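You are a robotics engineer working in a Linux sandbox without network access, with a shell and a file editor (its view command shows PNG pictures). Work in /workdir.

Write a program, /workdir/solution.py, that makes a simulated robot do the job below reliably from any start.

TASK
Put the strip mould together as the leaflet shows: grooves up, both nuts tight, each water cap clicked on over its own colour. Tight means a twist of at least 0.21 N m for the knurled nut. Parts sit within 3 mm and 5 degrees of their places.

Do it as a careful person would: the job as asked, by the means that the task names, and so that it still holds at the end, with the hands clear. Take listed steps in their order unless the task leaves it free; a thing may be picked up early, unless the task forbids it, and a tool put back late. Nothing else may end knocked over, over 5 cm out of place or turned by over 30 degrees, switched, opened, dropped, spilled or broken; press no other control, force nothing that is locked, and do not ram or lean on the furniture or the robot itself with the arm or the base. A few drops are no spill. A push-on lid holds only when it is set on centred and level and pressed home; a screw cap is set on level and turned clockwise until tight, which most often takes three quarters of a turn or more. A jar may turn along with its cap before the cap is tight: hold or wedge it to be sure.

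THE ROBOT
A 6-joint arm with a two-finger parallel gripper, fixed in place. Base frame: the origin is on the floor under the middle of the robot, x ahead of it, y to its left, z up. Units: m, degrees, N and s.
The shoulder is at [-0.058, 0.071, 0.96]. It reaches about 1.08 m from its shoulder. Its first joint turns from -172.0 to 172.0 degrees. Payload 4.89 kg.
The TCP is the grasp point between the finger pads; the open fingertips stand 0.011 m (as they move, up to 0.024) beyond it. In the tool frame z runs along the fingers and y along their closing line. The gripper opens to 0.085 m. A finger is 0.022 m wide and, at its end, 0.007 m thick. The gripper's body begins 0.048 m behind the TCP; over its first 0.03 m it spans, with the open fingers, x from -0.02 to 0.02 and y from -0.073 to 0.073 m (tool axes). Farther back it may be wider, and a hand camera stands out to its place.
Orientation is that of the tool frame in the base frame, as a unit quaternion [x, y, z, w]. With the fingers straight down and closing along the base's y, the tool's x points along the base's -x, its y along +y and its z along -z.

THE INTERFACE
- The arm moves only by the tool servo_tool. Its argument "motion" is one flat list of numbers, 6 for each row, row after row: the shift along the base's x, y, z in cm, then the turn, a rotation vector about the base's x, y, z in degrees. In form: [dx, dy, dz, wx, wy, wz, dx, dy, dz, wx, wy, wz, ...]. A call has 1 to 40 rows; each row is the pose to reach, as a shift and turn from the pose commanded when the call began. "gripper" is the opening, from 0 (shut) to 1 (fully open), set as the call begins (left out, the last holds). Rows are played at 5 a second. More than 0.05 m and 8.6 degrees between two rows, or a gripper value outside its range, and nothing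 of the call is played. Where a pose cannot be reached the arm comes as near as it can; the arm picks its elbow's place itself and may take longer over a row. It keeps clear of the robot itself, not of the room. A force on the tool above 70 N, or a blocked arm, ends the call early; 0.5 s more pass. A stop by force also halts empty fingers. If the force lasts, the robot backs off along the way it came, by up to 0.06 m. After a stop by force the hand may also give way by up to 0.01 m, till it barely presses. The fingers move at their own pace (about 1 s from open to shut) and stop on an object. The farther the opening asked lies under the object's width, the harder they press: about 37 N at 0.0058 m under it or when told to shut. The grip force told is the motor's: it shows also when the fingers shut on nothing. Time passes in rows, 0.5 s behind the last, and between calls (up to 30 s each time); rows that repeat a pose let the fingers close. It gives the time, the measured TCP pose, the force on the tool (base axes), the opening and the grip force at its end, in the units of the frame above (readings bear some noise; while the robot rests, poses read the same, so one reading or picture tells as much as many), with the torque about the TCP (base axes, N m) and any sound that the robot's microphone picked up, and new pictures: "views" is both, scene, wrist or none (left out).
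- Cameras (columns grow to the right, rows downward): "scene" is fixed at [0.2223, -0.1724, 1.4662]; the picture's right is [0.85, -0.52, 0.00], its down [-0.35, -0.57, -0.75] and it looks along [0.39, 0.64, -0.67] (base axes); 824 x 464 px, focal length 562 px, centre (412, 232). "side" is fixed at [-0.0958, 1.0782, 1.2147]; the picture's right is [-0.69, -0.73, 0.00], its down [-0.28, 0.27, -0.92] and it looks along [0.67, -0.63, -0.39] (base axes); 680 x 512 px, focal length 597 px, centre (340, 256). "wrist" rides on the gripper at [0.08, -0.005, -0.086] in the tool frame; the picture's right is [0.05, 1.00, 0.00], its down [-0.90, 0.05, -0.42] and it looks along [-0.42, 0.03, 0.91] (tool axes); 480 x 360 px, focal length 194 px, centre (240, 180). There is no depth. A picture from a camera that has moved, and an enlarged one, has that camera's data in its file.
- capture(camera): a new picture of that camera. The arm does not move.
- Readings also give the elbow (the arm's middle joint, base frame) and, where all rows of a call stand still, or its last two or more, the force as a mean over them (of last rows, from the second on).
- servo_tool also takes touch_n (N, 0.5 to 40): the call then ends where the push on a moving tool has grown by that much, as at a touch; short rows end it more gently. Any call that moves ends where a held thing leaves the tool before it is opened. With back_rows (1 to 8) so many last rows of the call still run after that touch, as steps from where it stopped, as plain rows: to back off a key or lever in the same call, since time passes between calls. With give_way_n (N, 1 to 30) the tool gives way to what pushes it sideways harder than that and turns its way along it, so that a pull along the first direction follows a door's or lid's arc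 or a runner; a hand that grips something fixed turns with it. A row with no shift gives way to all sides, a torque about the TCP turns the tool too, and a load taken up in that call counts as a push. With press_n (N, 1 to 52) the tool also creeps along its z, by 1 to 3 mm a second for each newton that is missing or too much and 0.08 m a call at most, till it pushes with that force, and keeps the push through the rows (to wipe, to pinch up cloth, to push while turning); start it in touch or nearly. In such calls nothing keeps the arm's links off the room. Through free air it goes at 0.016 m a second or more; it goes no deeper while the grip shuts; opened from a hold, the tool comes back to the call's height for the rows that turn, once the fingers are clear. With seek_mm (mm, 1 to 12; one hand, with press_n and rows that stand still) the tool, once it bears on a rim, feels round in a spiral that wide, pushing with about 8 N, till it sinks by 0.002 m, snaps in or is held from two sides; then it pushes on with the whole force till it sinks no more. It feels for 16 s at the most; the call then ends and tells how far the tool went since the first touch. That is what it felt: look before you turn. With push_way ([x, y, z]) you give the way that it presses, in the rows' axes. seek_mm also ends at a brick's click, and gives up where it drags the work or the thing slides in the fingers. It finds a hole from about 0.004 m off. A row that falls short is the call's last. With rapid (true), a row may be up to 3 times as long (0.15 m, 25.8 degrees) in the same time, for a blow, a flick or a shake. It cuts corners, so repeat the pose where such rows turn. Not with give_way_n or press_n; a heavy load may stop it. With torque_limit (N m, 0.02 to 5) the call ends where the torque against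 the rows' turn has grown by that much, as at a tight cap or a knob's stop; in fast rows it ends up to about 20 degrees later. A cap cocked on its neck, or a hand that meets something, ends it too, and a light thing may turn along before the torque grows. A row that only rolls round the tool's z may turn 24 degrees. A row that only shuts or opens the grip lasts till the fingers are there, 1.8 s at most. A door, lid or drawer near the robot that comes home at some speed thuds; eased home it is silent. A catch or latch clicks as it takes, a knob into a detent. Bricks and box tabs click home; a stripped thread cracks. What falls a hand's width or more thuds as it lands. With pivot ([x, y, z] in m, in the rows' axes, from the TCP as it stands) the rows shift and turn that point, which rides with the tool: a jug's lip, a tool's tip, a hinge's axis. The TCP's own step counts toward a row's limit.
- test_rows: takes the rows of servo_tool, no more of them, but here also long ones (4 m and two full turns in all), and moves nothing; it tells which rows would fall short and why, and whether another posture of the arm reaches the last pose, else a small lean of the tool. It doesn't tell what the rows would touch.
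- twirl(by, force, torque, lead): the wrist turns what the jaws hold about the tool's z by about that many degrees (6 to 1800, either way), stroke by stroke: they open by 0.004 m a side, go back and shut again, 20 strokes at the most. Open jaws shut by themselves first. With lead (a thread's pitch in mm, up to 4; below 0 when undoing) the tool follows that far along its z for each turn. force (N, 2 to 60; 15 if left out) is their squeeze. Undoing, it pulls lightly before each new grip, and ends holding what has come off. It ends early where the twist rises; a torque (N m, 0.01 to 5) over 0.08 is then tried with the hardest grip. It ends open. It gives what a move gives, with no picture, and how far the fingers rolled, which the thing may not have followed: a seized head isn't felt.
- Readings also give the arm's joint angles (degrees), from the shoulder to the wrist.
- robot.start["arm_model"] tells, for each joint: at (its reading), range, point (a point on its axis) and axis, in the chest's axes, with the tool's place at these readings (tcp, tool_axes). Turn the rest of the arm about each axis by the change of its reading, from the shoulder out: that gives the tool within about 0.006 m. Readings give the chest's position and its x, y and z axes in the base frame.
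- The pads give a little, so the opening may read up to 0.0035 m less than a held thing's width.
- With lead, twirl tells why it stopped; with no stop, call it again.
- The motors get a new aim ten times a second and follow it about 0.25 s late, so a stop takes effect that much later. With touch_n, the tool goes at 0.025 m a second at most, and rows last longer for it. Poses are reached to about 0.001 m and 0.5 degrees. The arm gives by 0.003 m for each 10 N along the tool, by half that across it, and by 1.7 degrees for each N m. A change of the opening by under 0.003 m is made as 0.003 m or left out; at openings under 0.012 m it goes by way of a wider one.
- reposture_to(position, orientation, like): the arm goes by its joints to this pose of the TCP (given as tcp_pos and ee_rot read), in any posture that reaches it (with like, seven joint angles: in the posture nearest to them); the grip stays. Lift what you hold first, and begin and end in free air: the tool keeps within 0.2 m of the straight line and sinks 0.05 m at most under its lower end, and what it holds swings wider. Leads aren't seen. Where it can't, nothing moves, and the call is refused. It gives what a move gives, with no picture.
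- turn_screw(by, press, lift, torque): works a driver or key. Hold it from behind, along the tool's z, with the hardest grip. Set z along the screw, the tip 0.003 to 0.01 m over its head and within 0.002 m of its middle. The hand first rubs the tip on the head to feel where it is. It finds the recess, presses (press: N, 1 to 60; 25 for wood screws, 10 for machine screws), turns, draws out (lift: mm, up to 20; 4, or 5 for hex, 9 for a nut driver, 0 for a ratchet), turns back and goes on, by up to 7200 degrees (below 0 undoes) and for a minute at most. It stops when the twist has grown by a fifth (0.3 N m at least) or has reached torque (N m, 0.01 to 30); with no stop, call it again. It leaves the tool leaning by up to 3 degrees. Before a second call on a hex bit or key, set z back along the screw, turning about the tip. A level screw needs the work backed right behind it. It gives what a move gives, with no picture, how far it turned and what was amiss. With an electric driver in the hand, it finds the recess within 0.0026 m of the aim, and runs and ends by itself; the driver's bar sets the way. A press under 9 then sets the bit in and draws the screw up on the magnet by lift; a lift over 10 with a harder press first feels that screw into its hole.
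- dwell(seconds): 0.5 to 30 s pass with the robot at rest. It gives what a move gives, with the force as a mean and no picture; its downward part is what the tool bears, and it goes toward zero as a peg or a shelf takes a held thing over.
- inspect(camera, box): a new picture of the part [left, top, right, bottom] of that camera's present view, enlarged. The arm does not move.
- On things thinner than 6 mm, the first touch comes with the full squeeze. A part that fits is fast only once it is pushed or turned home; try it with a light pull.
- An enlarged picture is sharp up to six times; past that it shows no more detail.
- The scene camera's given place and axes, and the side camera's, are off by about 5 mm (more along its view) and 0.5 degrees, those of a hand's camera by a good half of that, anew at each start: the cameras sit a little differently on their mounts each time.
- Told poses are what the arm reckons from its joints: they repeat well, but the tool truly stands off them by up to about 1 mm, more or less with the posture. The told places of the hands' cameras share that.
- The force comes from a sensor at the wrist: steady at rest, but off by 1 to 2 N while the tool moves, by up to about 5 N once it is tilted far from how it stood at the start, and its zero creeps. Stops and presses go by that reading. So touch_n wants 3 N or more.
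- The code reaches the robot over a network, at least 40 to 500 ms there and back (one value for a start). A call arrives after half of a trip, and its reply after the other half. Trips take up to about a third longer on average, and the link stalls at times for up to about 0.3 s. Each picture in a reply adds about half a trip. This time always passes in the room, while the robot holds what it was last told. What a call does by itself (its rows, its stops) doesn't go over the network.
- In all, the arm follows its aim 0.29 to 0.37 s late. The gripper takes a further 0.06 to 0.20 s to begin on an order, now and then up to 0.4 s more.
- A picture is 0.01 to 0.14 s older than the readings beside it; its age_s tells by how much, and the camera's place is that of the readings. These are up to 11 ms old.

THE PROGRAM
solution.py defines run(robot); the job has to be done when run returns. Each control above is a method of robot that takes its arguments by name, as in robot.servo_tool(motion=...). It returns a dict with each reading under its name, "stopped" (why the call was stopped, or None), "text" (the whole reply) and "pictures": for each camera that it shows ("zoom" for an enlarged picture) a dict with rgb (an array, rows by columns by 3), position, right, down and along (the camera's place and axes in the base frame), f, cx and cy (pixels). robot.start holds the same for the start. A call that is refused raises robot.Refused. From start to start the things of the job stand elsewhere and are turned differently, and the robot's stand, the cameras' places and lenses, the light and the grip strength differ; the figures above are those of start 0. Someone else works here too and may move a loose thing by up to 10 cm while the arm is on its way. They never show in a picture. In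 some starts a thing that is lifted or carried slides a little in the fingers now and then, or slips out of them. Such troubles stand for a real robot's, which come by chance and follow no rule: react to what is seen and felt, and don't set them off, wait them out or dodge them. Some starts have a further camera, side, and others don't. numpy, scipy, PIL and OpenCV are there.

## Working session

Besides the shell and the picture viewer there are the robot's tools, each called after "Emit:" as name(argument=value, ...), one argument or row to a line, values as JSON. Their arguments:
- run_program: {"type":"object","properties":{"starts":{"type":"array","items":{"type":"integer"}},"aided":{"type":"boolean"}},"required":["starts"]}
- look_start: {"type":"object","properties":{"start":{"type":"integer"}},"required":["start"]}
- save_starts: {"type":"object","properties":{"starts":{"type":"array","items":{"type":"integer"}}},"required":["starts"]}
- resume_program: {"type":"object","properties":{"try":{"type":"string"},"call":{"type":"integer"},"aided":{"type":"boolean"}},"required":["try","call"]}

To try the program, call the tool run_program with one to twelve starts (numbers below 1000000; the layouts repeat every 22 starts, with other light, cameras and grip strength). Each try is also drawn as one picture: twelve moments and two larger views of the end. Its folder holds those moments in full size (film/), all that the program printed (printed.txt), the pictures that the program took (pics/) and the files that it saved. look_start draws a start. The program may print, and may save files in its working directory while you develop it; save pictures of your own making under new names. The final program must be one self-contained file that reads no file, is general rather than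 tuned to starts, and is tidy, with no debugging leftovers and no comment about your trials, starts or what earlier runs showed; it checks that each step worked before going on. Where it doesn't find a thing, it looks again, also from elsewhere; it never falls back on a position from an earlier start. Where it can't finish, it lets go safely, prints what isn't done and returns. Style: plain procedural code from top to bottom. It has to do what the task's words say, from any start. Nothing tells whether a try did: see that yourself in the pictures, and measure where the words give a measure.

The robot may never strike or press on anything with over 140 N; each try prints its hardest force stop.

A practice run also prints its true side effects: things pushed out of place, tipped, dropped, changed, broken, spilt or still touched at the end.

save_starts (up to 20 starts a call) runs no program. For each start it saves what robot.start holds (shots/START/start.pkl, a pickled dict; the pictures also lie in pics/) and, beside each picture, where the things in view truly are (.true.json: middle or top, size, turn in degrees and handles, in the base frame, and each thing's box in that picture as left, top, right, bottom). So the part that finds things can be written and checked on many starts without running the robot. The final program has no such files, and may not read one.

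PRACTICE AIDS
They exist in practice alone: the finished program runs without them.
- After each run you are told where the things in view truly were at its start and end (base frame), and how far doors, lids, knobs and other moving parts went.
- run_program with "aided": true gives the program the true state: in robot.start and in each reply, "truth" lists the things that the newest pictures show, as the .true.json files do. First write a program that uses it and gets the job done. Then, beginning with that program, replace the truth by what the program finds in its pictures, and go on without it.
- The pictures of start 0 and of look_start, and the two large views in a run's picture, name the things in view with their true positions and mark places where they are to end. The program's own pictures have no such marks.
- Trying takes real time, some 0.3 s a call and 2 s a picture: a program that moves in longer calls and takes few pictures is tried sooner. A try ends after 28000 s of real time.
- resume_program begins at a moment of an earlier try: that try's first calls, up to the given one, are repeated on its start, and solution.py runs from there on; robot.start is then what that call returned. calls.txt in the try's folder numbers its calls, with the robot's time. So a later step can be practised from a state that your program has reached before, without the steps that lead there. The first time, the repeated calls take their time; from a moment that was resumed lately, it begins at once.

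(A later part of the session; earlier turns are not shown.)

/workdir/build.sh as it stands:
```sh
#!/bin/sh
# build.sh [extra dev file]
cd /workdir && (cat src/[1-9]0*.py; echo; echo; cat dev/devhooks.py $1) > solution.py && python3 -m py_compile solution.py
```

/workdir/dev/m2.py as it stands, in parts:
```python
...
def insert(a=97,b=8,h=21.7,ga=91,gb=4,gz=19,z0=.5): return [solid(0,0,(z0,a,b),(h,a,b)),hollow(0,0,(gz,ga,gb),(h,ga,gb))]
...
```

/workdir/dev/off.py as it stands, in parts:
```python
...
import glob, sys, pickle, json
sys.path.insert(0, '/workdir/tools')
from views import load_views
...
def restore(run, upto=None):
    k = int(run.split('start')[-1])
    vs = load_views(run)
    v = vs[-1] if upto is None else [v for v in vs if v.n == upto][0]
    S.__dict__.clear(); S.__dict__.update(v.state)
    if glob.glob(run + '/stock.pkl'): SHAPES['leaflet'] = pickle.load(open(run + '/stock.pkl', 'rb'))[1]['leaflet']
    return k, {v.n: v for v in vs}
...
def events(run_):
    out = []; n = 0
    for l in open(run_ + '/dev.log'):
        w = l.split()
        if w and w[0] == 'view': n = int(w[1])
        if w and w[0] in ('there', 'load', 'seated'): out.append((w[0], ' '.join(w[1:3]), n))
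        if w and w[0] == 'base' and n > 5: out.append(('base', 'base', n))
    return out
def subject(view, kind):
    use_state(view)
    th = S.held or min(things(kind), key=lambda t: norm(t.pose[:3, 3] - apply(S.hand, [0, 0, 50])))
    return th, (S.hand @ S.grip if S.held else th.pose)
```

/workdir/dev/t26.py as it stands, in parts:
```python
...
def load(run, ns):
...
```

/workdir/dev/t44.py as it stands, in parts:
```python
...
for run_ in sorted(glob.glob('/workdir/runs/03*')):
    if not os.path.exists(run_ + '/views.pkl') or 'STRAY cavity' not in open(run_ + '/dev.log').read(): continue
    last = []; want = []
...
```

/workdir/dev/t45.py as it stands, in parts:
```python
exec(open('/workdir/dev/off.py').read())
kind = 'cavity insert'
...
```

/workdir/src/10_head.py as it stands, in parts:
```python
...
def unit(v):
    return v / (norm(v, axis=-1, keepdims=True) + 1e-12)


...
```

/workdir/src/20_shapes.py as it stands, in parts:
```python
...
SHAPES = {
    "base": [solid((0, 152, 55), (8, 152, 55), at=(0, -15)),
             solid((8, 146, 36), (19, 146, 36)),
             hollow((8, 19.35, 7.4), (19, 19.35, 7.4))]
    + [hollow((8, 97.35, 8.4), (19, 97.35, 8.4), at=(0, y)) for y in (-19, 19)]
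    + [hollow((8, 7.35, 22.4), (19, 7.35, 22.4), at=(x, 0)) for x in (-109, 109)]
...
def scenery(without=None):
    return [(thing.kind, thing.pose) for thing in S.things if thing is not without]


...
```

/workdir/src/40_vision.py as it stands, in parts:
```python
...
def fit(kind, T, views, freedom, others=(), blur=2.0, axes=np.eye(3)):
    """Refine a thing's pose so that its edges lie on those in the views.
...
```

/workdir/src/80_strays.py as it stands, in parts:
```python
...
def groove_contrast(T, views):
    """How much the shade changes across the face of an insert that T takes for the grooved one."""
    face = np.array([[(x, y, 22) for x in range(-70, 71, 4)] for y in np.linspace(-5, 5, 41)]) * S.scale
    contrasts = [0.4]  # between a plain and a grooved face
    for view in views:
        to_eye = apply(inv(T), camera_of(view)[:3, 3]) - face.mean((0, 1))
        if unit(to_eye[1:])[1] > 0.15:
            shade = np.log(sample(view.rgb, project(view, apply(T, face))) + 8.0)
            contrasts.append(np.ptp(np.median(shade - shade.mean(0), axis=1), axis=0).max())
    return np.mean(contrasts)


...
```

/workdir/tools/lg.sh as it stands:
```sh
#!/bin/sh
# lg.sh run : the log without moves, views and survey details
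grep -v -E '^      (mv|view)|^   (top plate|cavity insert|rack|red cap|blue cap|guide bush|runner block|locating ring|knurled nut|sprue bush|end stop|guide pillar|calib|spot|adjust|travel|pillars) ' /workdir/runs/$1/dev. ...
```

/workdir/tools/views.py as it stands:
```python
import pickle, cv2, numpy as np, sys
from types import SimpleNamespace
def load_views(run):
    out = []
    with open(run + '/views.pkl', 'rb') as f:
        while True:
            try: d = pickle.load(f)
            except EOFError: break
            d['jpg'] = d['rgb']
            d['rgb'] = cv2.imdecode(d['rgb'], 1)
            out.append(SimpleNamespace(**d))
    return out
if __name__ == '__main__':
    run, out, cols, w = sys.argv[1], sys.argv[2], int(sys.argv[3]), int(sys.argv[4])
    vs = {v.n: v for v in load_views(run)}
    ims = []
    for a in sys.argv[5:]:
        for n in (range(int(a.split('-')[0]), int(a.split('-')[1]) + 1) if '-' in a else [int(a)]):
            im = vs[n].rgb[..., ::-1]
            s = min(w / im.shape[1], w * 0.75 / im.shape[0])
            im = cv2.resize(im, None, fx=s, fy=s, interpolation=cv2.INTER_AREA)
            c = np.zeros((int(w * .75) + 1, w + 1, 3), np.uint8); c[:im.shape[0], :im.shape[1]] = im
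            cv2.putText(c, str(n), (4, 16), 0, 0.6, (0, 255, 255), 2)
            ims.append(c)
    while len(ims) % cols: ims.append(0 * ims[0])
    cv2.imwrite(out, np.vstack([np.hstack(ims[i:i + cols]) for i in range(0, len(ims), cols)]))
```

```bash
cd /workdir && for r in 040_start130 041_start129 042_start129; do echo == $r; tools/lg.sh $r | grep -v "^ still\|^ pillar" | head -70; done; diff -rq src src_bak_038
```

```text
== 040_start130
 follow base 0.701 [0.14 0.74 0. 0. 0. 0.02]
 lump locating ring 0.346 0.204 [ 6.3 -17.4 61.4] [-0.58 0.52 0.62] False
 lump locating ring 0.317 0.244 [-21.1 -31.5 48.5] [-0.88 -0.4 0.24] True
 lump locating ring 0.306 0.604 [11.3 -3.9 48.3] [-0.01 -0.01 1. ] False
 lump locating ring 0.251 0.413 [-68.5 -36.9 61.8] [0.71 0.41 0.57] True
 STRAY locating ring 0.306 0.558 [11.5 -3.8 48.2] [ 0. -0.01 1. ] False
 lump sprue bush 0.374 0.294 [-44. 7.5 64.5] [ 0.55 -0.72 0.41] True
 lump sprue bush 0.292 0.287 [ -6.9 -34.8 52.7] [ 0.49 -0.84 -0.25] False
 lump sprue bush 0.253 0.175 [202.9 -0.9 6.3] [-0.12 0.06 -0.99] True
 lump sprue bush 0.249 0.268 [-62.9 -39.3 37.5] [-0.15 0.84 0.53] True
 STRAY sprue bush 0.292 0.184 [ -6.6 -32.7 47.6] [ 0.45 -0.74 -0.51] False
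 STOCK lacking {'sprue bush': 1} []
===== sprue bush [0. 0.]
 bring locating ring awkward_grips False 0.452 None 2 83.85 [12. -4.] [ 7. -111.] [ 0. -0. 1.] [-0. 0. 1.]
 there locating ring 0.582 [ 0.18 -0.1 0. 0. 0. 0. ]
 there locating ring 0.368 [-0.05 -0.49 0. 0. 0. 0. ]
 grip -0.277 [ 0.04 -0.41 0.25 0. 0. 0. ]
TROUBLE no sprue bush is found
 follow base 0.631 [-0.13 0.01 0. 0. 0. 0.01]
 lump locating ring 0.582 0.6 [ 6.7 -110.9 4.4] [ 0. -0. 1.] False
 lump locating ring 0.238 0.242 [-139.7 -36.1 45.7] [-0.11 -0.85 0.51] False
 lump locating ring 0.189 0.363 [166. -12.4 43.9] [0.38 0.71 0.6 ] False
 lump locating ring 0.162 0.116 [193.5 -11.1 26.2] [-0.03 -0. 1. ] True
 lump locating ring 0.2 0.599 [ 6.7 -110.9 4.4] [ 0. -0. 1.] False
 STRAY locating ring 0.582 0.49 [ 7.1 -110.7 4.4] [ 0. -0. 1.] True
 lump sprue bush 0.274 0.167 [203. -0.9 6.9] [-0.13 0.03 -0.99] True
 lump sprue bush 0.253 0.567 [ 7.2 -110.3 12. ] [-0.55 0.08 0.83] False
 lump sprue bush 0.226 0.191 [-133.7 -40. 34.5] [-0.8 0.6 -0.09] False
 STRAY sprue bush 0.253 0.582 [ 7.4 -110.5 12.6] [-0.55 0.06 0.83] False
 STOCK lacking {} [('sprue bush', (0.8))]
===== sprue bush [0. 0.]
 bring sprue bush awkward_grips False 33.918 None 2 -99.255 [ 1. -113.] [ -41. -143.] [-0.6 0.1 0.8] [ 0. -0. 1.]
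 there sprue bush 0.659 [-0.07 0.06 0. 0. -0. -1.18]
 there sprue bush 0.706 [ 0.3 0.6 0. 0. -0. -2. ]
 grip -0.049 [ 0.55 -0.54 -0.44 0. 0. 0. ]
 plan 0 10.513
 there sprue bush 0.683 [-0.33 -0.09 0. 0. 0. 0. ]
 there sprue bush 0.69 [ 0.1 -0.1 0. 0. 0. 0. ]
 grip 0.416 [-0.3 -0.02 0.27 0. 0. 0. ]
 load sprue bush 0.641 [-0.12 0.04 -0.01 0. -0.01 0. ] 0.658 [ 0.22 0.05 -0.48 0. -0.05 0. ]
 base 0.53 [0.04 0.26 0.01 0. 0. 0.03]
 LOWERED sprue bush (0, 0) [-0.07 0.59 -0.03 -0.1 -0.01 0.16] -0.033
 seated sprue bush 0.758 [0. 0. 0. 0. 0. 0.]
===== locating ring [0. 0.]
 plan 0 10.008
 there locating ring 0.599 [-0.01 -0.06 0. 0. 0. 0. ]
 there locating ring 0.482 [ 0.1 -0.37 0. 0. 0. 0. ]
 grip -1.393 [ 0.72 0.04 -0.28 0. 0. 0. ]
 load locating ring 0.483 [0.19 0.09 0.01 0. 0.02 0. ] 0.524 [ 0.29 0.09 -0.1 -0. 1.55 -0. ]
 base 0.523 [-0.02 -0.02 0.03 0. 0. -0.01]
 LOWERED locating ring (0, 0) [ 0.27 0.6 -0.03 -0.04 0.11 0.05] -0.028
 seated locating ring 0.672 [0.5 1. 0. 0. 0. 0. ]
 seated red cap 0.73 [ 0. -0.5 0. 0. 0. 0. ]
 seated red cap 0.836 [0. 0. 0. 0. 0. 0.]
 seated blue cap 0.757 [0. 0. 0. 0. 0. 0.]
 seated blue cap 0.572 [ 0. -0.5 0. 0. 0. 0. ]
 seated guide bush 0.662 [-0.5 -0. 0. 0. 0. 0. ]
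 seated guide bush 0.643 [ 0.5 -0.5 0. 0. 0. 0. ]
 seated knurled nut 0.434 [0.5 0. 0. 0. 0. 0. ]
 seated knurled nut 0.488 [0. 0. 0. 0. 0. 0.]
 seated locating ring 0.662 [0.5 1. 0. 0. 0. 0. ]
 seated sprue bush 0.762 [-0. 0.5 0. 0. 0. 0. ]
== 041_start129
 follow base 0.586 [-0.14 0.64 0. 0. 0. 0.04]
 lump cavity insert 0.874 0.657 [-182.2 -64.7 8. ] [-0. 1. 0.02] False
 lump cavity insert 0.566 0.684 [-182.1 -64.7 8.2] [-0. 1. 0.] False
 lump cavity insert 0.566 0.238 [-185.7 -54.6 41.2] [-0.39 -0.92 -0. ] True
 lump cavity insert 0.146 0.115 [-57.8 -36.2 73.3] [-0.35 -0.91 -0.21] True
 lump cavity insert 0.2 0.418 [-201. -77.1 8.4] [ 0. -1. 0.] False
 STRAY cavity insert 0.874 0.532 [-181.9 -64.7 7.7] [-0. -1. -0.02] False
 STOCK lacking {} [('cavity insert', (-0.0))]
===== cavity insert [ 0. 20.]
 bring cavity insert awkward_grips False 40.058 None 4 -155.231 [-193. -69.] [-191. -85.] [-0. -1. -0.] [ 1. -0. -0.]
 there cavity insert 0.471 [-0.64 1.55 0. -0. -0. -0.33]
 there cavity insert 0.531 [ 0.29 -0.37 0. -0. 0. -0.15]
 grip 0.718 [-0.15 0.13 0.21 -0.12 -0.16 0.57]
 load cavity insert 0.47 [ 0.15 0.29 0.09 -0.43 -0.06 -0.42] 0.658 [-0.66 0.2 -4.36 -0.09 0.24 -0.46]
 bring cavity insert awkward_grips False 40.0 None 4 15.121 [-191. -85.] [-185. -95.] [ 1. -0. -0.] [0. 0. 1.]
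 there cavity insert 0.369 [-2.71 -1.12 0. -0. 0. 0.22]
 there cavity insert 0.347 [ 0.15 0.05 0. 0. -0. -0.42]
 grip -0.031 [ 0.15 -0.16 0.18 0.15 0.14 0.46]
 load cavity insert 0.496 [-1.87 0.95 0.01 -0.22 0. -0.76] 0.568 [-2.65 1.15 3.06 -0.89 0.5 -1.35]
 plan 0 7.92
 there cavity insert 0.539 [ 0.6 0.08 0. -0. -0. 0.02]
 there cavity insert 0.574 [-0.12 0.07 0. 0. 0. -0.05]
 grip -0.031 [-0.12 -0.08 0.14 0.07 -0.25 -0.07]
 load cavity insert 0.593 [ 0.2 0.44 -0.01 -0.8 -0.08 0.09] 0.599 [ 0.2 0.6 -0.08 -1.22 -0.05 0.09]
 base 0.377 [ 0.68 0.26 0.01 0. 0. -0.04]
 load cavity insert 0.574 [-0.1 -0.07 0.02 -0.3 0.08 -0.12] 0.574 [-0.09 -0.09 0.13 -0.25 0.03 -0.12]
 LOWERED cavity insert (0, 0) [-0.51 0.16 7.55 -0.14 -0.05 -0.08] 7.833
 PRESSED cavity insert 15.18 -0.057 False
 seated cavity insert 0.524 [-0.06 0.5 0. 0. 0. 0. ]
== 042_start129
 follow base 0.653 [0.04 0.14 0. 0. 0. 0.01]
 lump cavity insert 0.777 0.591 [-185.8 -92.7 101.4] [-1. -0. 0.] False
 lump cavity insert 0.527 0.311 [-192.4 -79.9 101.4] [ 1. -0. 0.] False
 lump cavity insert 0.399 0.196 [-208.1 -23.6 66.6] [ 0.49 -0.87 -0.02] False
 lump cavity insert 0.365 0.32 [-203.1 -61.7 101.4] [-1. -0. 0.] False
 lump cavity insert 0.2 0.592 [-185.8 -92.7 101.4] [ 1. -0. -0.] False
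 STRAY cavity insert 0.777 0.552 [-186. -92.5 101.4] [-1. -0. 0.] True
 STOCK lacking {} [('cavity insert', (0.0))]
===== cavity insert [ 0. 20.]
 bring cavity insert awkward_grips True 24.0 None 4 89.709 [-177. -85.] [-163. -133.] [-1. -0. 0.] [-1. 0. 0.]
 there cavity insert 0.526 [-0.32 -0.19 0. -0. 0. 0.53]
 there cavity insert 0.429 [ 0.03 0.06 0. 0. 0. -0.17]
 grip -0.031 [-0.09 0.03 -0.04 -0.08 -0.11 0.12]
 load cavity insert 0.464 [-0.3 -0.11 -0.04 0.16 0.03 -0.19] 0.468 [-0.27 -0.12 -0.1 0.16 0.01 -0.19]
 bring cavity insert awkward_grips False 40.0 None 4 89.972 [-163. -133.] [-169. -127.] [-1. 0. 0.] [-0. -0. 1.]
 there cavity insert 0.421 [-0.82 0.74 0. -0. -0. 1.69]
 there cavity insert 0.316 [ 0.1 -0.14 0. 0. 0. -0.22]
 grip -0.031 [ 0.05 -0.15 -0.75 0.2 -0.01 0.09]
 load cavity insert 0.599 [ 0.32 0.56 0. -0.32 0. -0.71] 0.632 [ 0.33 0.56 0.21 -0.34 -0.03 -0.74]
 plan 0 7.739
 there cavity insert 0.522 [ 0.99 0.2 0. -0. 0. -0.05]
 there cavity insert 0.579 [-0.2 -0.07 0. -0. 0. -0. ]
 grip -0.031 [ 0.23 -0.02 0.14 0.05 0.25 -0.06]
 load cavity insert 0.607 [-0.03 0.43 0.01 -0.7 -0.01 0.01] 0.612 [-0.03 0.53 0.2 -0.95 -0.12 0. ]
 base 0.402 [ 0.69 0.3 -0.02 0. 0. 0.02]
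 load cavity insert 0.613 [ 0.09 -0.19 0.01 -0.21 0.02 0.12] 0.6 [-0.18 -0.22 -0.9 -0.06 -0.94 0.09]
 LOWERED cavity insert (0, 0) [-0.15 0.34 7.32 -0.34 0.1 0.11] 7.535
 PRESSED cavity insert 13.29 0.043 False
 seated cavity insert 0.525 [-0.06 0.5 0. 0. 0. 0. ]
Files src/40_vision.py and src_bak_038/40_vision.py differ
Files src/60_survey.py and src_bak_038/60_survey.py differ
Files src/80_grip.py and src_bak_038/80_grip.py differ
Files src/80_strays.py and src_bak_038/80_strays.py differ
Files src/90_job.py and src_bak_038/90_job.py differ
```

```bash
cd /workdir && cat > dev/t46.py <<'EOF'
exec(open('/workdir/dev/off.py').read())
kind = 'cavity insert'
allv = {'there': [], 'seated': []}
for run_ in sorted(glob.glob('/workdir/runs/03[4578]*')):
    if not os.path.exists(run_ + '/views.pkl'): continue
    ev = {n: e for e, k, n in events(run_) if k == kind and e in ('there', 'seated')}
    SHAPES['leaflet'] = pickle.load(open(run_ + '/stock.pkl', 'rb'))[1]['leaflet']
    out = []
    with open(run_ + '/views.pkl', 'rb') as f:
        while ev:
            try: d = pickle.load(f)
            except EOFError: break
            if d['n'] not in ev: continue
            e = ev.pop(d['n'])
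            v = SimpleNamespace(**{**d, 'rgb': cv2.imdecode(d['rgb'], 1)})
            th, T = subject(v, kind)
            if T[2, 2] < 0.99: continue
            T, score = fit(kind, T, [v], [3, 3, 0, 0, 0, 5], scenery(th), 1)
            c = 2 * groove_contrast(T, [v]) - 0.4
            out.append('%s %.2f/%.2f' % (e[0], c, score)); allv[e].append(c)
    print(run_[-12:], ' '.join(out), flush=True)
print({k: np.sort(v)[:8].round(2) for k, v in allv.items()})
EOF
python3 dev/t46.py
```

```text
034_start100 t 0.23/0.61 t 0.20/0.64 s 0.33/0.57 t 0.30/0.65 t 0.40/0.67 t 0.19/0.61 t 0.26/0.59 s 0.35/0.60
034_start101 t 0.24/0.68 t 0.13/0.74 s 0.32/0.64 t 0.26/0.69 t 0.20/0.68 s 0.44/0.61
/034_start90 t 0.17/0.63 t 0.12/0.65 t 0.18/0.62 t 0.13/0.68 s 0.14/0.56 t 1.21/0.70 t 0.17/0.63 t 0.14/0.62 s 0.17/0.61
/034_start91 t 0.20/0.63 t 0.19/0.62 s 0.19/0.61 t 0.26/0.62 t 0.25/0.62 s 0.16/0.57
/034_start92 t 0.28/0.63 t 0.28/0.63 s 0.21/0.66 t 0.17/0.69 t 0.13/0.67 s 0.15/0.67
/034_start93 t 0.26/0.61 t 0.31/0.72 t 0.22/0.71 t 0.33/0.64 s 0.21/0.64 t 2.03/0.72 t 0.23/0.70 t 0.20/0.70 s 0.21/0.62
/034_start94 t 0.21/0.63 t 0.28/0.68 t 0.38/0.63 t 0.23/0.65 s 0.44/0.57 t 0.22/0.62 t 0.26/0.58 s 0.53/0.59
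/034_start95 t 0.25/0.55 t 0.23/0.59 s 0.15/0.56 t 0.22/0.59 t 0.26/0.58 t 0.27/0.07 t 0.21/0.62 t 0.25/0.58 t 0.13/0.51 t 0.22/0.60 s 0.15/0.53
/034_start96 t 0.25/0.70 t 0.34/0.66 s 0.26/0.65 t 1.11/0.65 t 0.36/0.62 t 0.47/0.69 s 0.32/0.65
/034_start97 t 0.27/0.57 t 0.44/0.67 s 0.16/0.54 t 0.17/0.54 t 0.22/0.60 s 0.15/0.54
/034_start98 t 0.22/0.59 t 0.21/0.62 s 0.21/0.54 t 0.17/0.56 t 0.23/0.62 s 0.25/0.50
/034_start99 t 0.16/0.51 t 0.15/0.56 s 0.17/0.51 t 0.15/0.55 t 0.17/0.64 s 0.17/0.46
035_start102 t 0.21/0.66 t 0.27/0.61 s 0.27/0.59 t 0.23/0.70 t 0.31/0.67 t 0.17/0.65 t 0.45/0.59 s 0.36/0.58
035_start103 t 0.19/0.52 t 0.16/0.56 s 0.13/0.58 t 0.20/0.56 t 0.14/0.61 s 0.13/0.55
035_start104 t 0.16/0.63 t 0.27/0.66 t 0.18/0.61 t 0.28/0.62 s 0.11/0.63 t 0.16/0.65 t 0.28/0.68 t 0.16/0.62 t 0.29/0.70 s 0.15/0.61
035_start105 t 0.14/0.63 t 0.18/0.69 t 0.73/0.14 t 0.16/0.55 t 0.13/0.62 s 0.12/0.60 t 0.09/0.50 t 0.26/0.54 t 0.20/0.61 t 0.12/0.66 s 0.13/0.58
035_start106 t 0.20/0.63 t 0.11/0.67 t 0.20/0.54 t 0.16/0.59 t 0.18/0.53 t 0.13/0.64 t 0.20/0.67 s 0.15/0.53 t 0.16/0.64 t 0.18/0.66 s 0.14/0.51
035_start107 t 0.20/0.49 t 0.31/0.54 s 0.25/0.57 t 0.26/0.48 t 0.42/0.56 t 0.21/0.56 t 0.31/0.63 s 0.31/0.57
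035_start108 t 0.36/0.65 t 0.34/0.74 s 0.13/0.61 t 0.17/0.62 t 0.24/0.60 s 0.25/0.58
035_start109 t 0.21/0.68 t 0.26/0.61 s 0.41/0.65 t 0.15/0.49 t 0.50/0.50 t 0.31/0.61 t 0.28/0.62 s 0.40/0.60
035_start110 t 0.25/0.65 t 0.22/0.58 t 0.30/0.63 t 0.25/0.64 s 0.31/0.62 t 0.02/0.03 t 0.20/0.61 t 0.23/0.59 s 0.33/0.62
035_start111 t 0.14/0.62 t 0.13/0.62 t 0.16/0.59 t 0.13/0.64 s 0.18/0.53 t 0.29/0.58 t 0.32/0.62 s 0.20/0.53
035_start112 t 0.18/0.61 t 0.18/0.61 s 0.31/0.51 t 1.40/0.59 t 0.23/0.54 t 0.22/0.57 s 0.32/0.53
035_start113 t 0.23/0.63 t 0.27/0.65 s 0.34/0.59 t 0.36/0.66 t 0.25/0.81 s 0.24/0.65
037_start116 t 0.21/0.72 t 0.32/0.73 t 0.26/0.61 t 0.24/0.75 s 0.17/0.62 t 0.26/0.64 t 0.28/0.63 s 0.28/0.58
037_start118 t 0.17/0.67 t 0.16/0.68 s 0.26/0.66 t 1.61/0.71 t 0.20/0.66 t 0.23/0.66 s 0.36/0.64
037_start119 t 0.17/0.64 t 0.17/0.56 s 0.30/0.59 t 0.15/0.57 t 0.24/0.58 s 0.31/0.55
038_start125 t 0.21/0.62 t 0.20/0.63 s 0.21/0.60 t 0.32/0.65 t 0.16/0.65 s 0.29/0.60
038_start126 t 0.24/0.62 t 0.34/0.64 s 0.45/0.66 t 0.26/0.71 t 0.37/0.68 s 0.24/0.62
038_start127 t 0.20/0.68 t 0.24/0.69 s 0.18/0.58 t 0.10/0.53 t 0.29/0.57 t 0.22/0.61 t 0.17/0.66 s 0.14/0.56
038_start128 t 0.24/0.62 t 0.36/0.64 s 0.32/0.66 t 0.18/0.65 t 0.28/0.54 s 0.42/0.66
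038_start129 t 0.15/0.53 t 0.15/0.54
038_start130 t 0.21/0.60 t 0.29/0.60 s 0.13/0.49 t 0.15/0.52 t 0.13/0.53 s 0.18/0.54
038_start131 t 0.23/0.62 t 0.25/0.61 s 0.42/0.69 t 0.25/0.49 t 0.71/0.56 t 0.28/0.53 t 0.44/0.63 s 0.35/0.63
038_start132 t 0.17/0.76 t 0.17/0.73 t 0.12/0.73 s 0.11/0.65 t 0.20/0.67 t 0.19/0.66 t 0.12/0.72 t 0.13/0.73 s 0.23/0.60
038_start133 t 0.22/0.55 t 0.22/0.53 t 0.45/0.63 s 0.31/0.57 t 0.33/0.65 t 0.43/0.80 s 0.33/0.55
038_start134 t 0.25/0.66 t 0.35/0.62 s 0.25/0.58 t 1.34/0.70 t 0.30/0.62 t 0.52/0.59 s 0.33/0.56
038_start135 t 0.21/0.59 t 0.16/0.58 s 0.18/0.68 t 0.20/0.61 t 0.15/0.67 s 0.13/0.67
038_start136 t 0.20/0.59 t 0.16/0.59 s 0.20/0.59 t 0.26/0.65 t 0.17/0.58 s 0.18/0.61
{'there': array([0.02, 0.09, 0.1 , 0.11, 0.12, 0.12, 0.12, 0.12]), 'seated': array([0.11, 0.11, 0.12, 0.13, 0.13, 0.13, 0.13, 0.13])}
```

```bash
cd /workdir && python3 - <<'EOF'
import sys
sys.path.insert(0,'/workdir/tools'); from ed import *
sub('80_strays.py', 'if unit(to_eye[1:])[1] > 0.15:', 'if 0.15 < unit(to_eye[1:])[1] < 0.98:  # seen head-on, its walls do not show')
EOF
for r in 038_start130 038_start132 038_start133; do echo == $r; grep -B6 "did not shut" runs/$r/dev.log | cut -c1-190;  grep -A60 "did not shut" runs/$r/dev.log | grep STRAY; done
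```

```text
== 038_start130
      mv t=335 n=10 {'gripper': 0.658} p [-196.4  -59.1   85.4] err [-0.36  0.36 -0.17  0.16 -0.   -0.21] F [-0.2  0.3 -0.4] T [-0.05 -0.01  0.  ] w 54.4 g 0
      view 38 (360, 480) f 1026 real 584
   there end stop 0.859 [ 0.13 -0.18  0.    0.    0.    0.01]
      mv t=339 n=10 {'touch_n': 6} p [-196.1  -59.4   35.3] err [-0.19  0.23 -0.27  0.16 -0.   -0.21] F [ 0.1  0.2 -0.3] T [-0.06  0.01  0.01] w 54.4 g 0
      mv t=341 n=1 {'gripper': 0.0} p [-196.1  -59.4   35.2] err [-0.19  0.23 -0.37  0.16 -0.   -0.21] F [ 0.2  0.1 -0.3] T [-0.07  0.01  0.01] w 0.0 g 16
      mv t=342 n=1 {'gripper': 0.141} p [-196.1  -59.4   35.2] err [-0.18  0.22 -0.35  0.15 -0.   -0.2 ] F [ 0.2  0.2 -0.3] T [-0.03  0.03  0.  ] w 11.8 g 0
TROUBLE the fingers did not shut on the end stop
   STRAY end stop 0.831 0.604 [-226.5   35.1   11.5] [-0.  0.  1.] True
== 038_start132
      mv t=161 n=18 {'gripper': 0.305} p [-169.2 -155.2   88.6] err [ 0.21 -0.15 -0.52 -0.   -0.   -0.06] F [-0.1 -0.4  0.5] T [0.05 0.   0.02] w 26.0 g 0
      view 21 (1440, 480) f 1141 real 375
   there cavity insert 0.756 [-0.18 -0.02  0.    0.    0.   -0.02]
      mv t=166 n=10 {'touch_n': 6} p [-169.3 -154.7   40. ] err [0.25 0.29 0.88 0.   0.11 0.07] F [ 0.3 -0.8  3. ] T [0.03 0.07 0.01] w 26.0 g 0
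      mv t=167 n=1 {'gripper': 0.0} p [-169.4 -154.8   38.9] err [ 0.13  0.21 -0.22  0.    0.11  0.07] F [-0.1 -0.4  1.4] T [ 0.04 -0.03  0.02] w 0.0 g 31
      mv t=169 n=1 {'gripper': 0.141} p [-169.4 -154.8   39. ] err [ 0.13  0.2  -0.11  0.    0.11  0.07] F [-0.1 -0.3  0.8] T [-0.01  0.    0.03] w 12.0 g 0
TROUBLE the fingers did not shut on the cavity insert
   STRAY cavity insert 0.856 0.654 [-201.6 -112.1   11.2] [ 0. -0.  1.] True
== 038_start133
      mv t=139 n=18 {'gripper': 0.292} p [-193.3  -45.7   87.8] err [-0.53 -0.02 -0.21 -0.05 -0.15 -0.04] F [0.6 0.  0.4] T [-0.04  0.05 -0.04] w 25.2 g 0
      view 21 (1440, 480) f 978 real 355
   there cavity insert 0.548 [0.29 0.63 0.   0.   0.   0.04]
      mv t=143 n=10 {'touch_n': 6} p [-192.8  -45.4   37.6] err [-0.34 -0.27 -0.41 -0.05 -0.15 -0.08] F [ 0.5 -0.3  0.3] T [ 0.03  0.07 -0.01] w 25.2 g 0
      mv t=145 n=1 {'gripper': 0.0} p [-192.8  -45.4   37.8] err [-0.34 -0.27 -0.21 -0.05 -0.15 -0.08] F [ 0.5 -0.3  0.3] T [ 0.01  0.1  -0.01] w 0.0 g 27
      mv t=146 n=1 {'gripper': 0.141} p [-192.8  -45.4   37.8] err [-0.32 -0.26 -0.2  -0.05 -0.15 -0.07] F [ 0.4 -0.3  0.4] T [ 0.05  0.05 -0.01] w 12.1 g 0
TROUBLE the fingers did not shut on the cavity insert
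   STRAY cavity insert 0.862 0.611 [-252.2   -7.7   10.4] [-0.  0.  1.] True
```

```bash
cd /workdir && (timeout 560 python3 dev/t36.py $(seq 92 102) > /tmp/o1.txt 2>&1 & timeout 560 python3 dev/t36.py $(seq 103 113) > /tmp/o2.txt 2>&1; wait); tail -40 /tmp/o1.txt /tmp/o2.txt | cut -c1-200; cat dev/t39.py
```

```text
"""planner test: parts toppled near where they start"""
exec(open('/workdir/dev/off.py').read())
VERB = '-v' in sys.argv
def dev(*a):
    if a[0] == 'bring': DEV.brings.append(a[2][0] + ('L' if a[3] else '') + ('s' if a[5] is not None else ''))
    if VERB: print('   ', *[round(float(x),2) if isinstance(x,(float,np.floating)) else x for x in a])
def play(poses, width=None, **options):
    for T in poses:
        if slack(T) < -2.5: print('      OUT OF REACH', round(slack(T),1), round(roll_of(T)), [f.name for f in traceback.extract_stack()[-4:-1]]); break
    prev = S.aim
    for T in poses:
        v = change(prev, T); prev = T
        assert norm(v[:3]) <= 50 and norm(v[3:]) <= 8.6, v
    DEV.rows += len(poses) + 4
    S.aim = poses[-1].copy(); S.hand = S.aim.copy()
    if width is not None: S.width = width if width > 0 else DEV.w
    S.clicked = True; S.force = np.zeros(3)
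    return True
_pick = pick
def pick(thing, H, width, skew=None):
    DEV.w = width - 1
    if VERB and thing.pose[2,2] < 0.99: print('      bite', round(bite(thing.kind, inv(H) @ thing.pose, width)), apply(inv(H) @ thing.pose, middle(thing.kind)).round() - [0,0,round(tip_length(width))])
    _pick(thing, H, width, skew)
    DEV.w = 0
def is_there(thing, reach): return True
def sight_load(): return True
def look_at_seat(*a): pass
def sight_base(p): pass
def is_seated(t): return True
def press(thing, force): return 0
def tighten(short):
    S.aim = tool_pose(S.aim[:3,3] - [0,0,9], S.aim[:3,2], 100); S.hand = S.aim.copy(); S.held = None; S.width += 8
    return True

def fresh(k):
    d, sh = pickle.load(open(glob.glob('/workdir/runs/03[45]_start%d' % k)[0] + '/stock.pkl', 'rb'))
    S.__dict__.clear(); S.__dict__.update(d); SHAPES['leaflet'] = sh['leaflet']; S.failed = []
    S.clutter = np.vstack([S.clutter, backdrop()]); DEV.rows = 0; DEV.w = 0; DEV.brings = []
def trial(k, j):
    rng = np.random.default_rng(k * 1000 + j)
    fresh(k)
    loose = [t for t in S.things if t.kind not in ('base', 'leaflet', 'rack')]
    card = things('leaflet')[0].pose @ pose(roll=25)
    def hard(t):
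        c = apply(t.pose, middle(t.kind)); q = apply(inv(card), c)
        return slack(tool_pose(c + [0, 0, 60], np.array([0, 0, -1]), 0)) < 10 or q[1] > 20 and abs(q[0]) < extent('leaflet')[0] / 2 + 70
    pool = [t for t in loose if hard(t)] or loose
    th = pool[j % len(pool)]; kind = th.kind
    n = max(i for i, (kk, _) in enumerate(S.steps) if kk == kind)
    for kk, place in S.steps[:n]:
        t = next((t for t in things(kk) if not t.fitted and t is not th), None) or add_thing(kk, np.eye(4))
        t.pose, t.fitted = S.base @ place, True
    faces = [(0, 90), (0, -90), (0, 180)] + ([] if is_long(kind) or is_round(kind) else [(90, 0)])
    if kind in ('locating ring', 'top plate'): faces = [(0, 0)]
    if kind == 'knurled nut': faces = [(0, 180)]
    if kind in ('end stop', 'guide pillar'): faces = faces[:2]
    tree = obstacles(th)
    for _ in range(50):
        pitch, roll = faces[rng.integers(len(faces))]
        yaw = rng.uniform(0, 360) if is_round(kind) else heading(th.pose[:, 0]) + rng.normal(0, 5 if is_long(kind) else 20)
        T = pose(*apply(th.pose, middle(kind))[:2] + rng.normal(0, 14, 2), S.table, yaw) @ resting(kind, pose(pitch=pitch, roll=roll))
        if tree.query(apply(T, surface(kind)))[0].min() > 3: break
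    else: return
    th.pose, th.astray = T, True
    t0 = time.time(); result = 'ok'
    try: put_in(kind, S.steps[n][1])
    except Trouble as t: result = 'TROUBLE ' + str(t)
    print(k, j, 'layout', k % 22, kind, (pitch, roll), apply(inv(card), T[:3, 3]).round()[:2], DEV.brings, '%.0f s' % (time.time() - t0), result, flush=True)
if __name__ == '__main__':
  for a in sys.argv[1:]:
    if a[0] != '-':
        k, _, js = a.partition(':')
        for j in (map(int, js.split(',')) if js else range(4)): trial(int(k), j)tail: option used in invalid context -- 4
```

```bash
cd /workdir; grep -n "0.15 < unit" src/80_strays.py; cat /tmp/o1.txt /tmp/o2.txt | cut -c1-200
```

```text
165:        if 0.15 < unit(to_eye[1:])[1] < 0.98:  # seen head-on, its walls do not show
LAYOUT 4
   cavity insert time 7.8
    plan 12 8.62
  rows 1869
LAYOUT 5
    plan 6 11.23
   cavity insert time 8.1
    bring cavity insert awkward_grips False 40.0 [-0.  7.  1. 16.  0.  0.] 4 -141.18 [-318.  -58.] [-201. -175.] [0. 0. 1.] [-0. -0.  1.]
    bring end stop awkward_grips False 8.0 None 4 5.5 [-209.  -80.] [-201. -175.] [0. 0. 1.] [0. 0. 1.]
    bring end stop awkward_grips False 32.0 None 4 -147.05 [-239.   -1.] [-201. -175.] [0. 0. 1.] [-0.  0.  1.]
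    plan 6 15.15
    plan 6 10.63
    bring guide bush awkward_grips False 16.0 None 4 -62.96 [233. 258.] [295. 241.] [0. 0. 1.] [ 0. -0.  1.]
    plan 6 14.85
  rows 2228
LAYOUT 6
   cavity insert time 6.7
    plan 6 8.75
    plan 6 4.42
    bring end stop awkward_grips False 8.0 None 4 -162.59 [-313.   50.] [-265.   17.] [0. 0. 1.] [ 0. -0.  1.]
    plan 6 4.41
    bring guide bush awkward_grips False 24.0 None 4 -162.37 [-329.  104.] [-249.   33.] [0. 0. 1.] [-0.  0.  1.]
    bring knurled nut awkward_grips False 40.0 None 4 155.33 [-379.  126.] [-265.   17.] [0. 0. 1.] [-0.  0.  1.]
  rows 2217
LAYOUT 7
   cavity insert time 5.6
    bring cavity insert awkward_grips False 24.0 None 4 -145.01 [-275.   25.] [-233.  -63.] [0. 0. 1.] [-0. -0.  1.]
    bring end stop awkward_grips False 24.0 None 4 -14.8 [-354.  -19.] [-249.  -79.] [0. 0. 1.] [0. 0. 1.]
    plan 6 2.55
    bring knurled nut awkward_grips False 24.0 None 4 -58.57 [258. 186.] [327. 177.] [0. 0. 1.] [ 0. -0.  1.]
   knurled nut time 4.3
  rows 2173
LAYOUT 8
   cavity insert time 9.0
    bring cavity insert awkward_grips False 24.0 [-0.  3.  0.  8.  0.  0.] 4 -100.64 [-394. -125.] [-313. -127.] [0. 0. 1.] [0. 0. 1.]
   cavity insert time 5.0
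    bring end stop canted_grips False 40.95 [ -2.  -9.   2. -21.   5.  -3.] 2 75.49 [-292.  151.] [-217.    1.] [0. 0. 1.] [ 0. -0.  1.]
   end stop time 7.7
  rows 2070
LAYOUT 9
   cavity insert time 5.9
    plan 12 8.78
  rows 1834
LAYOUT 10
   cavity insert time 7.0
    plan 12 14.78
  rows 1866
LAYOUT 11
    bring runner block awkward_grips False 24.0 None 4 162.33 [-311.   98.] [-297.  -31.] [0. 0. 1.] [0. 0. 1.]
   cavity insert time 8.1
    bring knurled nut awkward_grips False 8.0 None 4 50.1 [290. 120.] [327.  33.] [0. 0. 1.] [-0. -0.  1.]
  rows 2040
LAYOUT 12
   cavity insert time 5.1
    bring cavity insert awkward_grips False 16.0 None 4 -149.18 [-275.   65.] [-217.   17.] [0. 0. 1.] [ 0. -0.  1.]
    bring end stop awkward_grips False 8.0 None 4 155.16 [-421. -102.] [-345. -111.] [0. 0. 1.] [-0.  0.  1.]
    bring end stop awkward_grips False 24.0 None 4 -151.78 [-428.  -48.] [-329.  -79.] [0. 0. 1.] [0. 0. 1.]
    plan 12 7.56
  TROUBLE knurled nut [60.  0.] no knurled nut is found ['put_in']
    plan 6 14.69
  rows 2131
LAYOUT 13
  rows 1848
LAYOUT 14
    bring runner block awkward_grips False 32.0 None 4 128.25 [-268.  -48.] [-217. -175.] [0. 0. 1.] [ 0. -0.  1.]
   cavity insert time 6.2
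    bring cavity insert awkward_grips False 40.0 None 4 -151.99 [-327. -101.] [-217. -159.] [0. 0. 1.] [-0.  0.  1.]
    bring end stop awkward_grips False 40.0 [  1.   6.   1.  10.   0. -11.] 4 -141.04 [-252.   46.] [-169.  -95.] [0. 0. 1.] [ 0. -0.  1.]
    plan 6 15.11
    plan 6 10.63
    bring knurled nut awkward_grips False 8.0 None 4 -125.02 [271. 244.] [263. 209.] [0. 0. 1.] [0. 0. 1.]
  rows 2285
LAYOUT 15
   cavity insert time 7.3
    bring end stop awkward_grips False 32.0 None 4 8.41 [-298.  167.] [-233.   17.] [0. 0. 1.] [ 0. -0.  1.]
  rows 1933
LAYOUT 16
   cavity insert time 7.5
  rows 1834
LAYOUT 17
    bring runner block awkward_grips False 24.0 None 4 144.62 [-421.  -69.] [-185.  -63.] [0. 0. 1.] [-0. -0.  1.]
   cavity insert time 7.3
    bring cavity insert awkward_grips False 24.0 None 4 14.71 [-320.   36.] [-265.  -47.] [0. 0. 1.] [0. 0. 1.]
    bring blue cap awkward_grips False 24.0 None 4 -62.35 [232. 164.] [279.  33.] [0. 0. 1.] [ 0. -0.  1.]
   blue cap time 4.4
  rows 2099
LAYOUT 18
    bring runner block awkward_grips False 32.0 None 4 -142.31 [-418.  -27.] [-345. -111.] [0. 0. 1.] [-0. -0.  1.]
   cavity insert time 7.4
    bring end stop awkward_grips False 8.0 None 4 0.71 [-307.   -4.] [-265.  -31.] [0. 0. 1.] [0. 0. 1.]
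  rows 2092
LAYOUT 19
    plan 6 8.28
   cavity insert time 4.9
    bring cavity insert awkward_grips False 16.0 None 4 163.19 [-324. -180.] [-233. -175.] [0. 0. 1.] [-0. -0.  1.]
    bring end stop awkward_grips False 32.0 None 4 150.94 [-338.  -81.] [-217. -143.] [0. 0. 1.] [0. 0. 1.]
    plan 6 15.07
    plan 6 10.62
  rows 2108
LAYOUT 20
   cavity insert time 8.9
    plan 6 8.18
  rows 1838
LAYOUT 21
   cavity insert time 6.3
    bring cavity insert awkward_grips False 24.0 None 4 10.66 [-285.  104.] [-233.   33.] [0. 0. 1.] [0. 0. 1.]
    plan 6 4.53
    bring end stop awkward_grips False 24.0 None 4 158.86 [-373.   53.] [-329.  -31.] [0. 0. 1.] [-0.  0.  1.]
    plan 6 4.86
    plan 6 10.6
  rows 2063
LAYOUT 0
   cavity insert time 7.5
    bring cavity insert awkward_grips False 24.0 None 4 -131.38 [-248.  -46.] [-201.  -95.] [0. 0. 1.] [ 0. -0.  1.]
    plan 12 5.38
    plan 6 15.19
    plan 6 10.72
    bring knurled nut awkward_grips False 32.0 None 4 -7.62 [-283.   36.] [-185.  -79.] [0. 0. 1.] [ 0. -0.  1.]
    bring red cap awkward_grips False 32.0 None 4 160.42 [-312.  -16.] [-217. -111.] [0. 0. 1.] [-0.  0.  1.]
  rows 2150
LAYOUT 1
   cavity insert time 6.1
    plan 12 5.3
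    plan 12 0.4
    bring locating ring awkward_grips False 48.0 None 2 9.03 [-311.  132.] [-217.    2.] [0. 0. 1.] [ 0. -0.  1.]
   locating ring time 5.4
  rows 1943
LAYOUT 2
   cavity insert time 6.5
    bring cavity insert awkward_grips False 32.0 [-0.  9.  1. 16.  0.  0.] 4 -143.98 [-396.   54.] [-281.  -63.] [0. 0. 1.] [-0. -0.  1.]
  rows 1978
LAYOUT 3
   cavity insert time 5.6
    bring end stop awkward_grips False 24.0 None 4 14.38 [-429.   31.] [-361.  -47.] [0. 0. 1.] [-0. -0.  1.]
  rows 1900
```

```bash
cd /workdir && mkdir -p src_bak_043 && cp src/* src_bak_043/ && ./build.sh && tail -5 solution.py
```

```text
    S.__dict__.update(d); SHAPES.update(sh); S.robot = robot; note(robot.start)
def dev_stocked():
    if not os.path.exists("stock.pkl"): dev_save('stock.pkl')
    S.steps = [s for s in S.steps if not (DEV.skip_nuts and s[0] == 'knurled nut')]
DEV.skip_nuts = False
```

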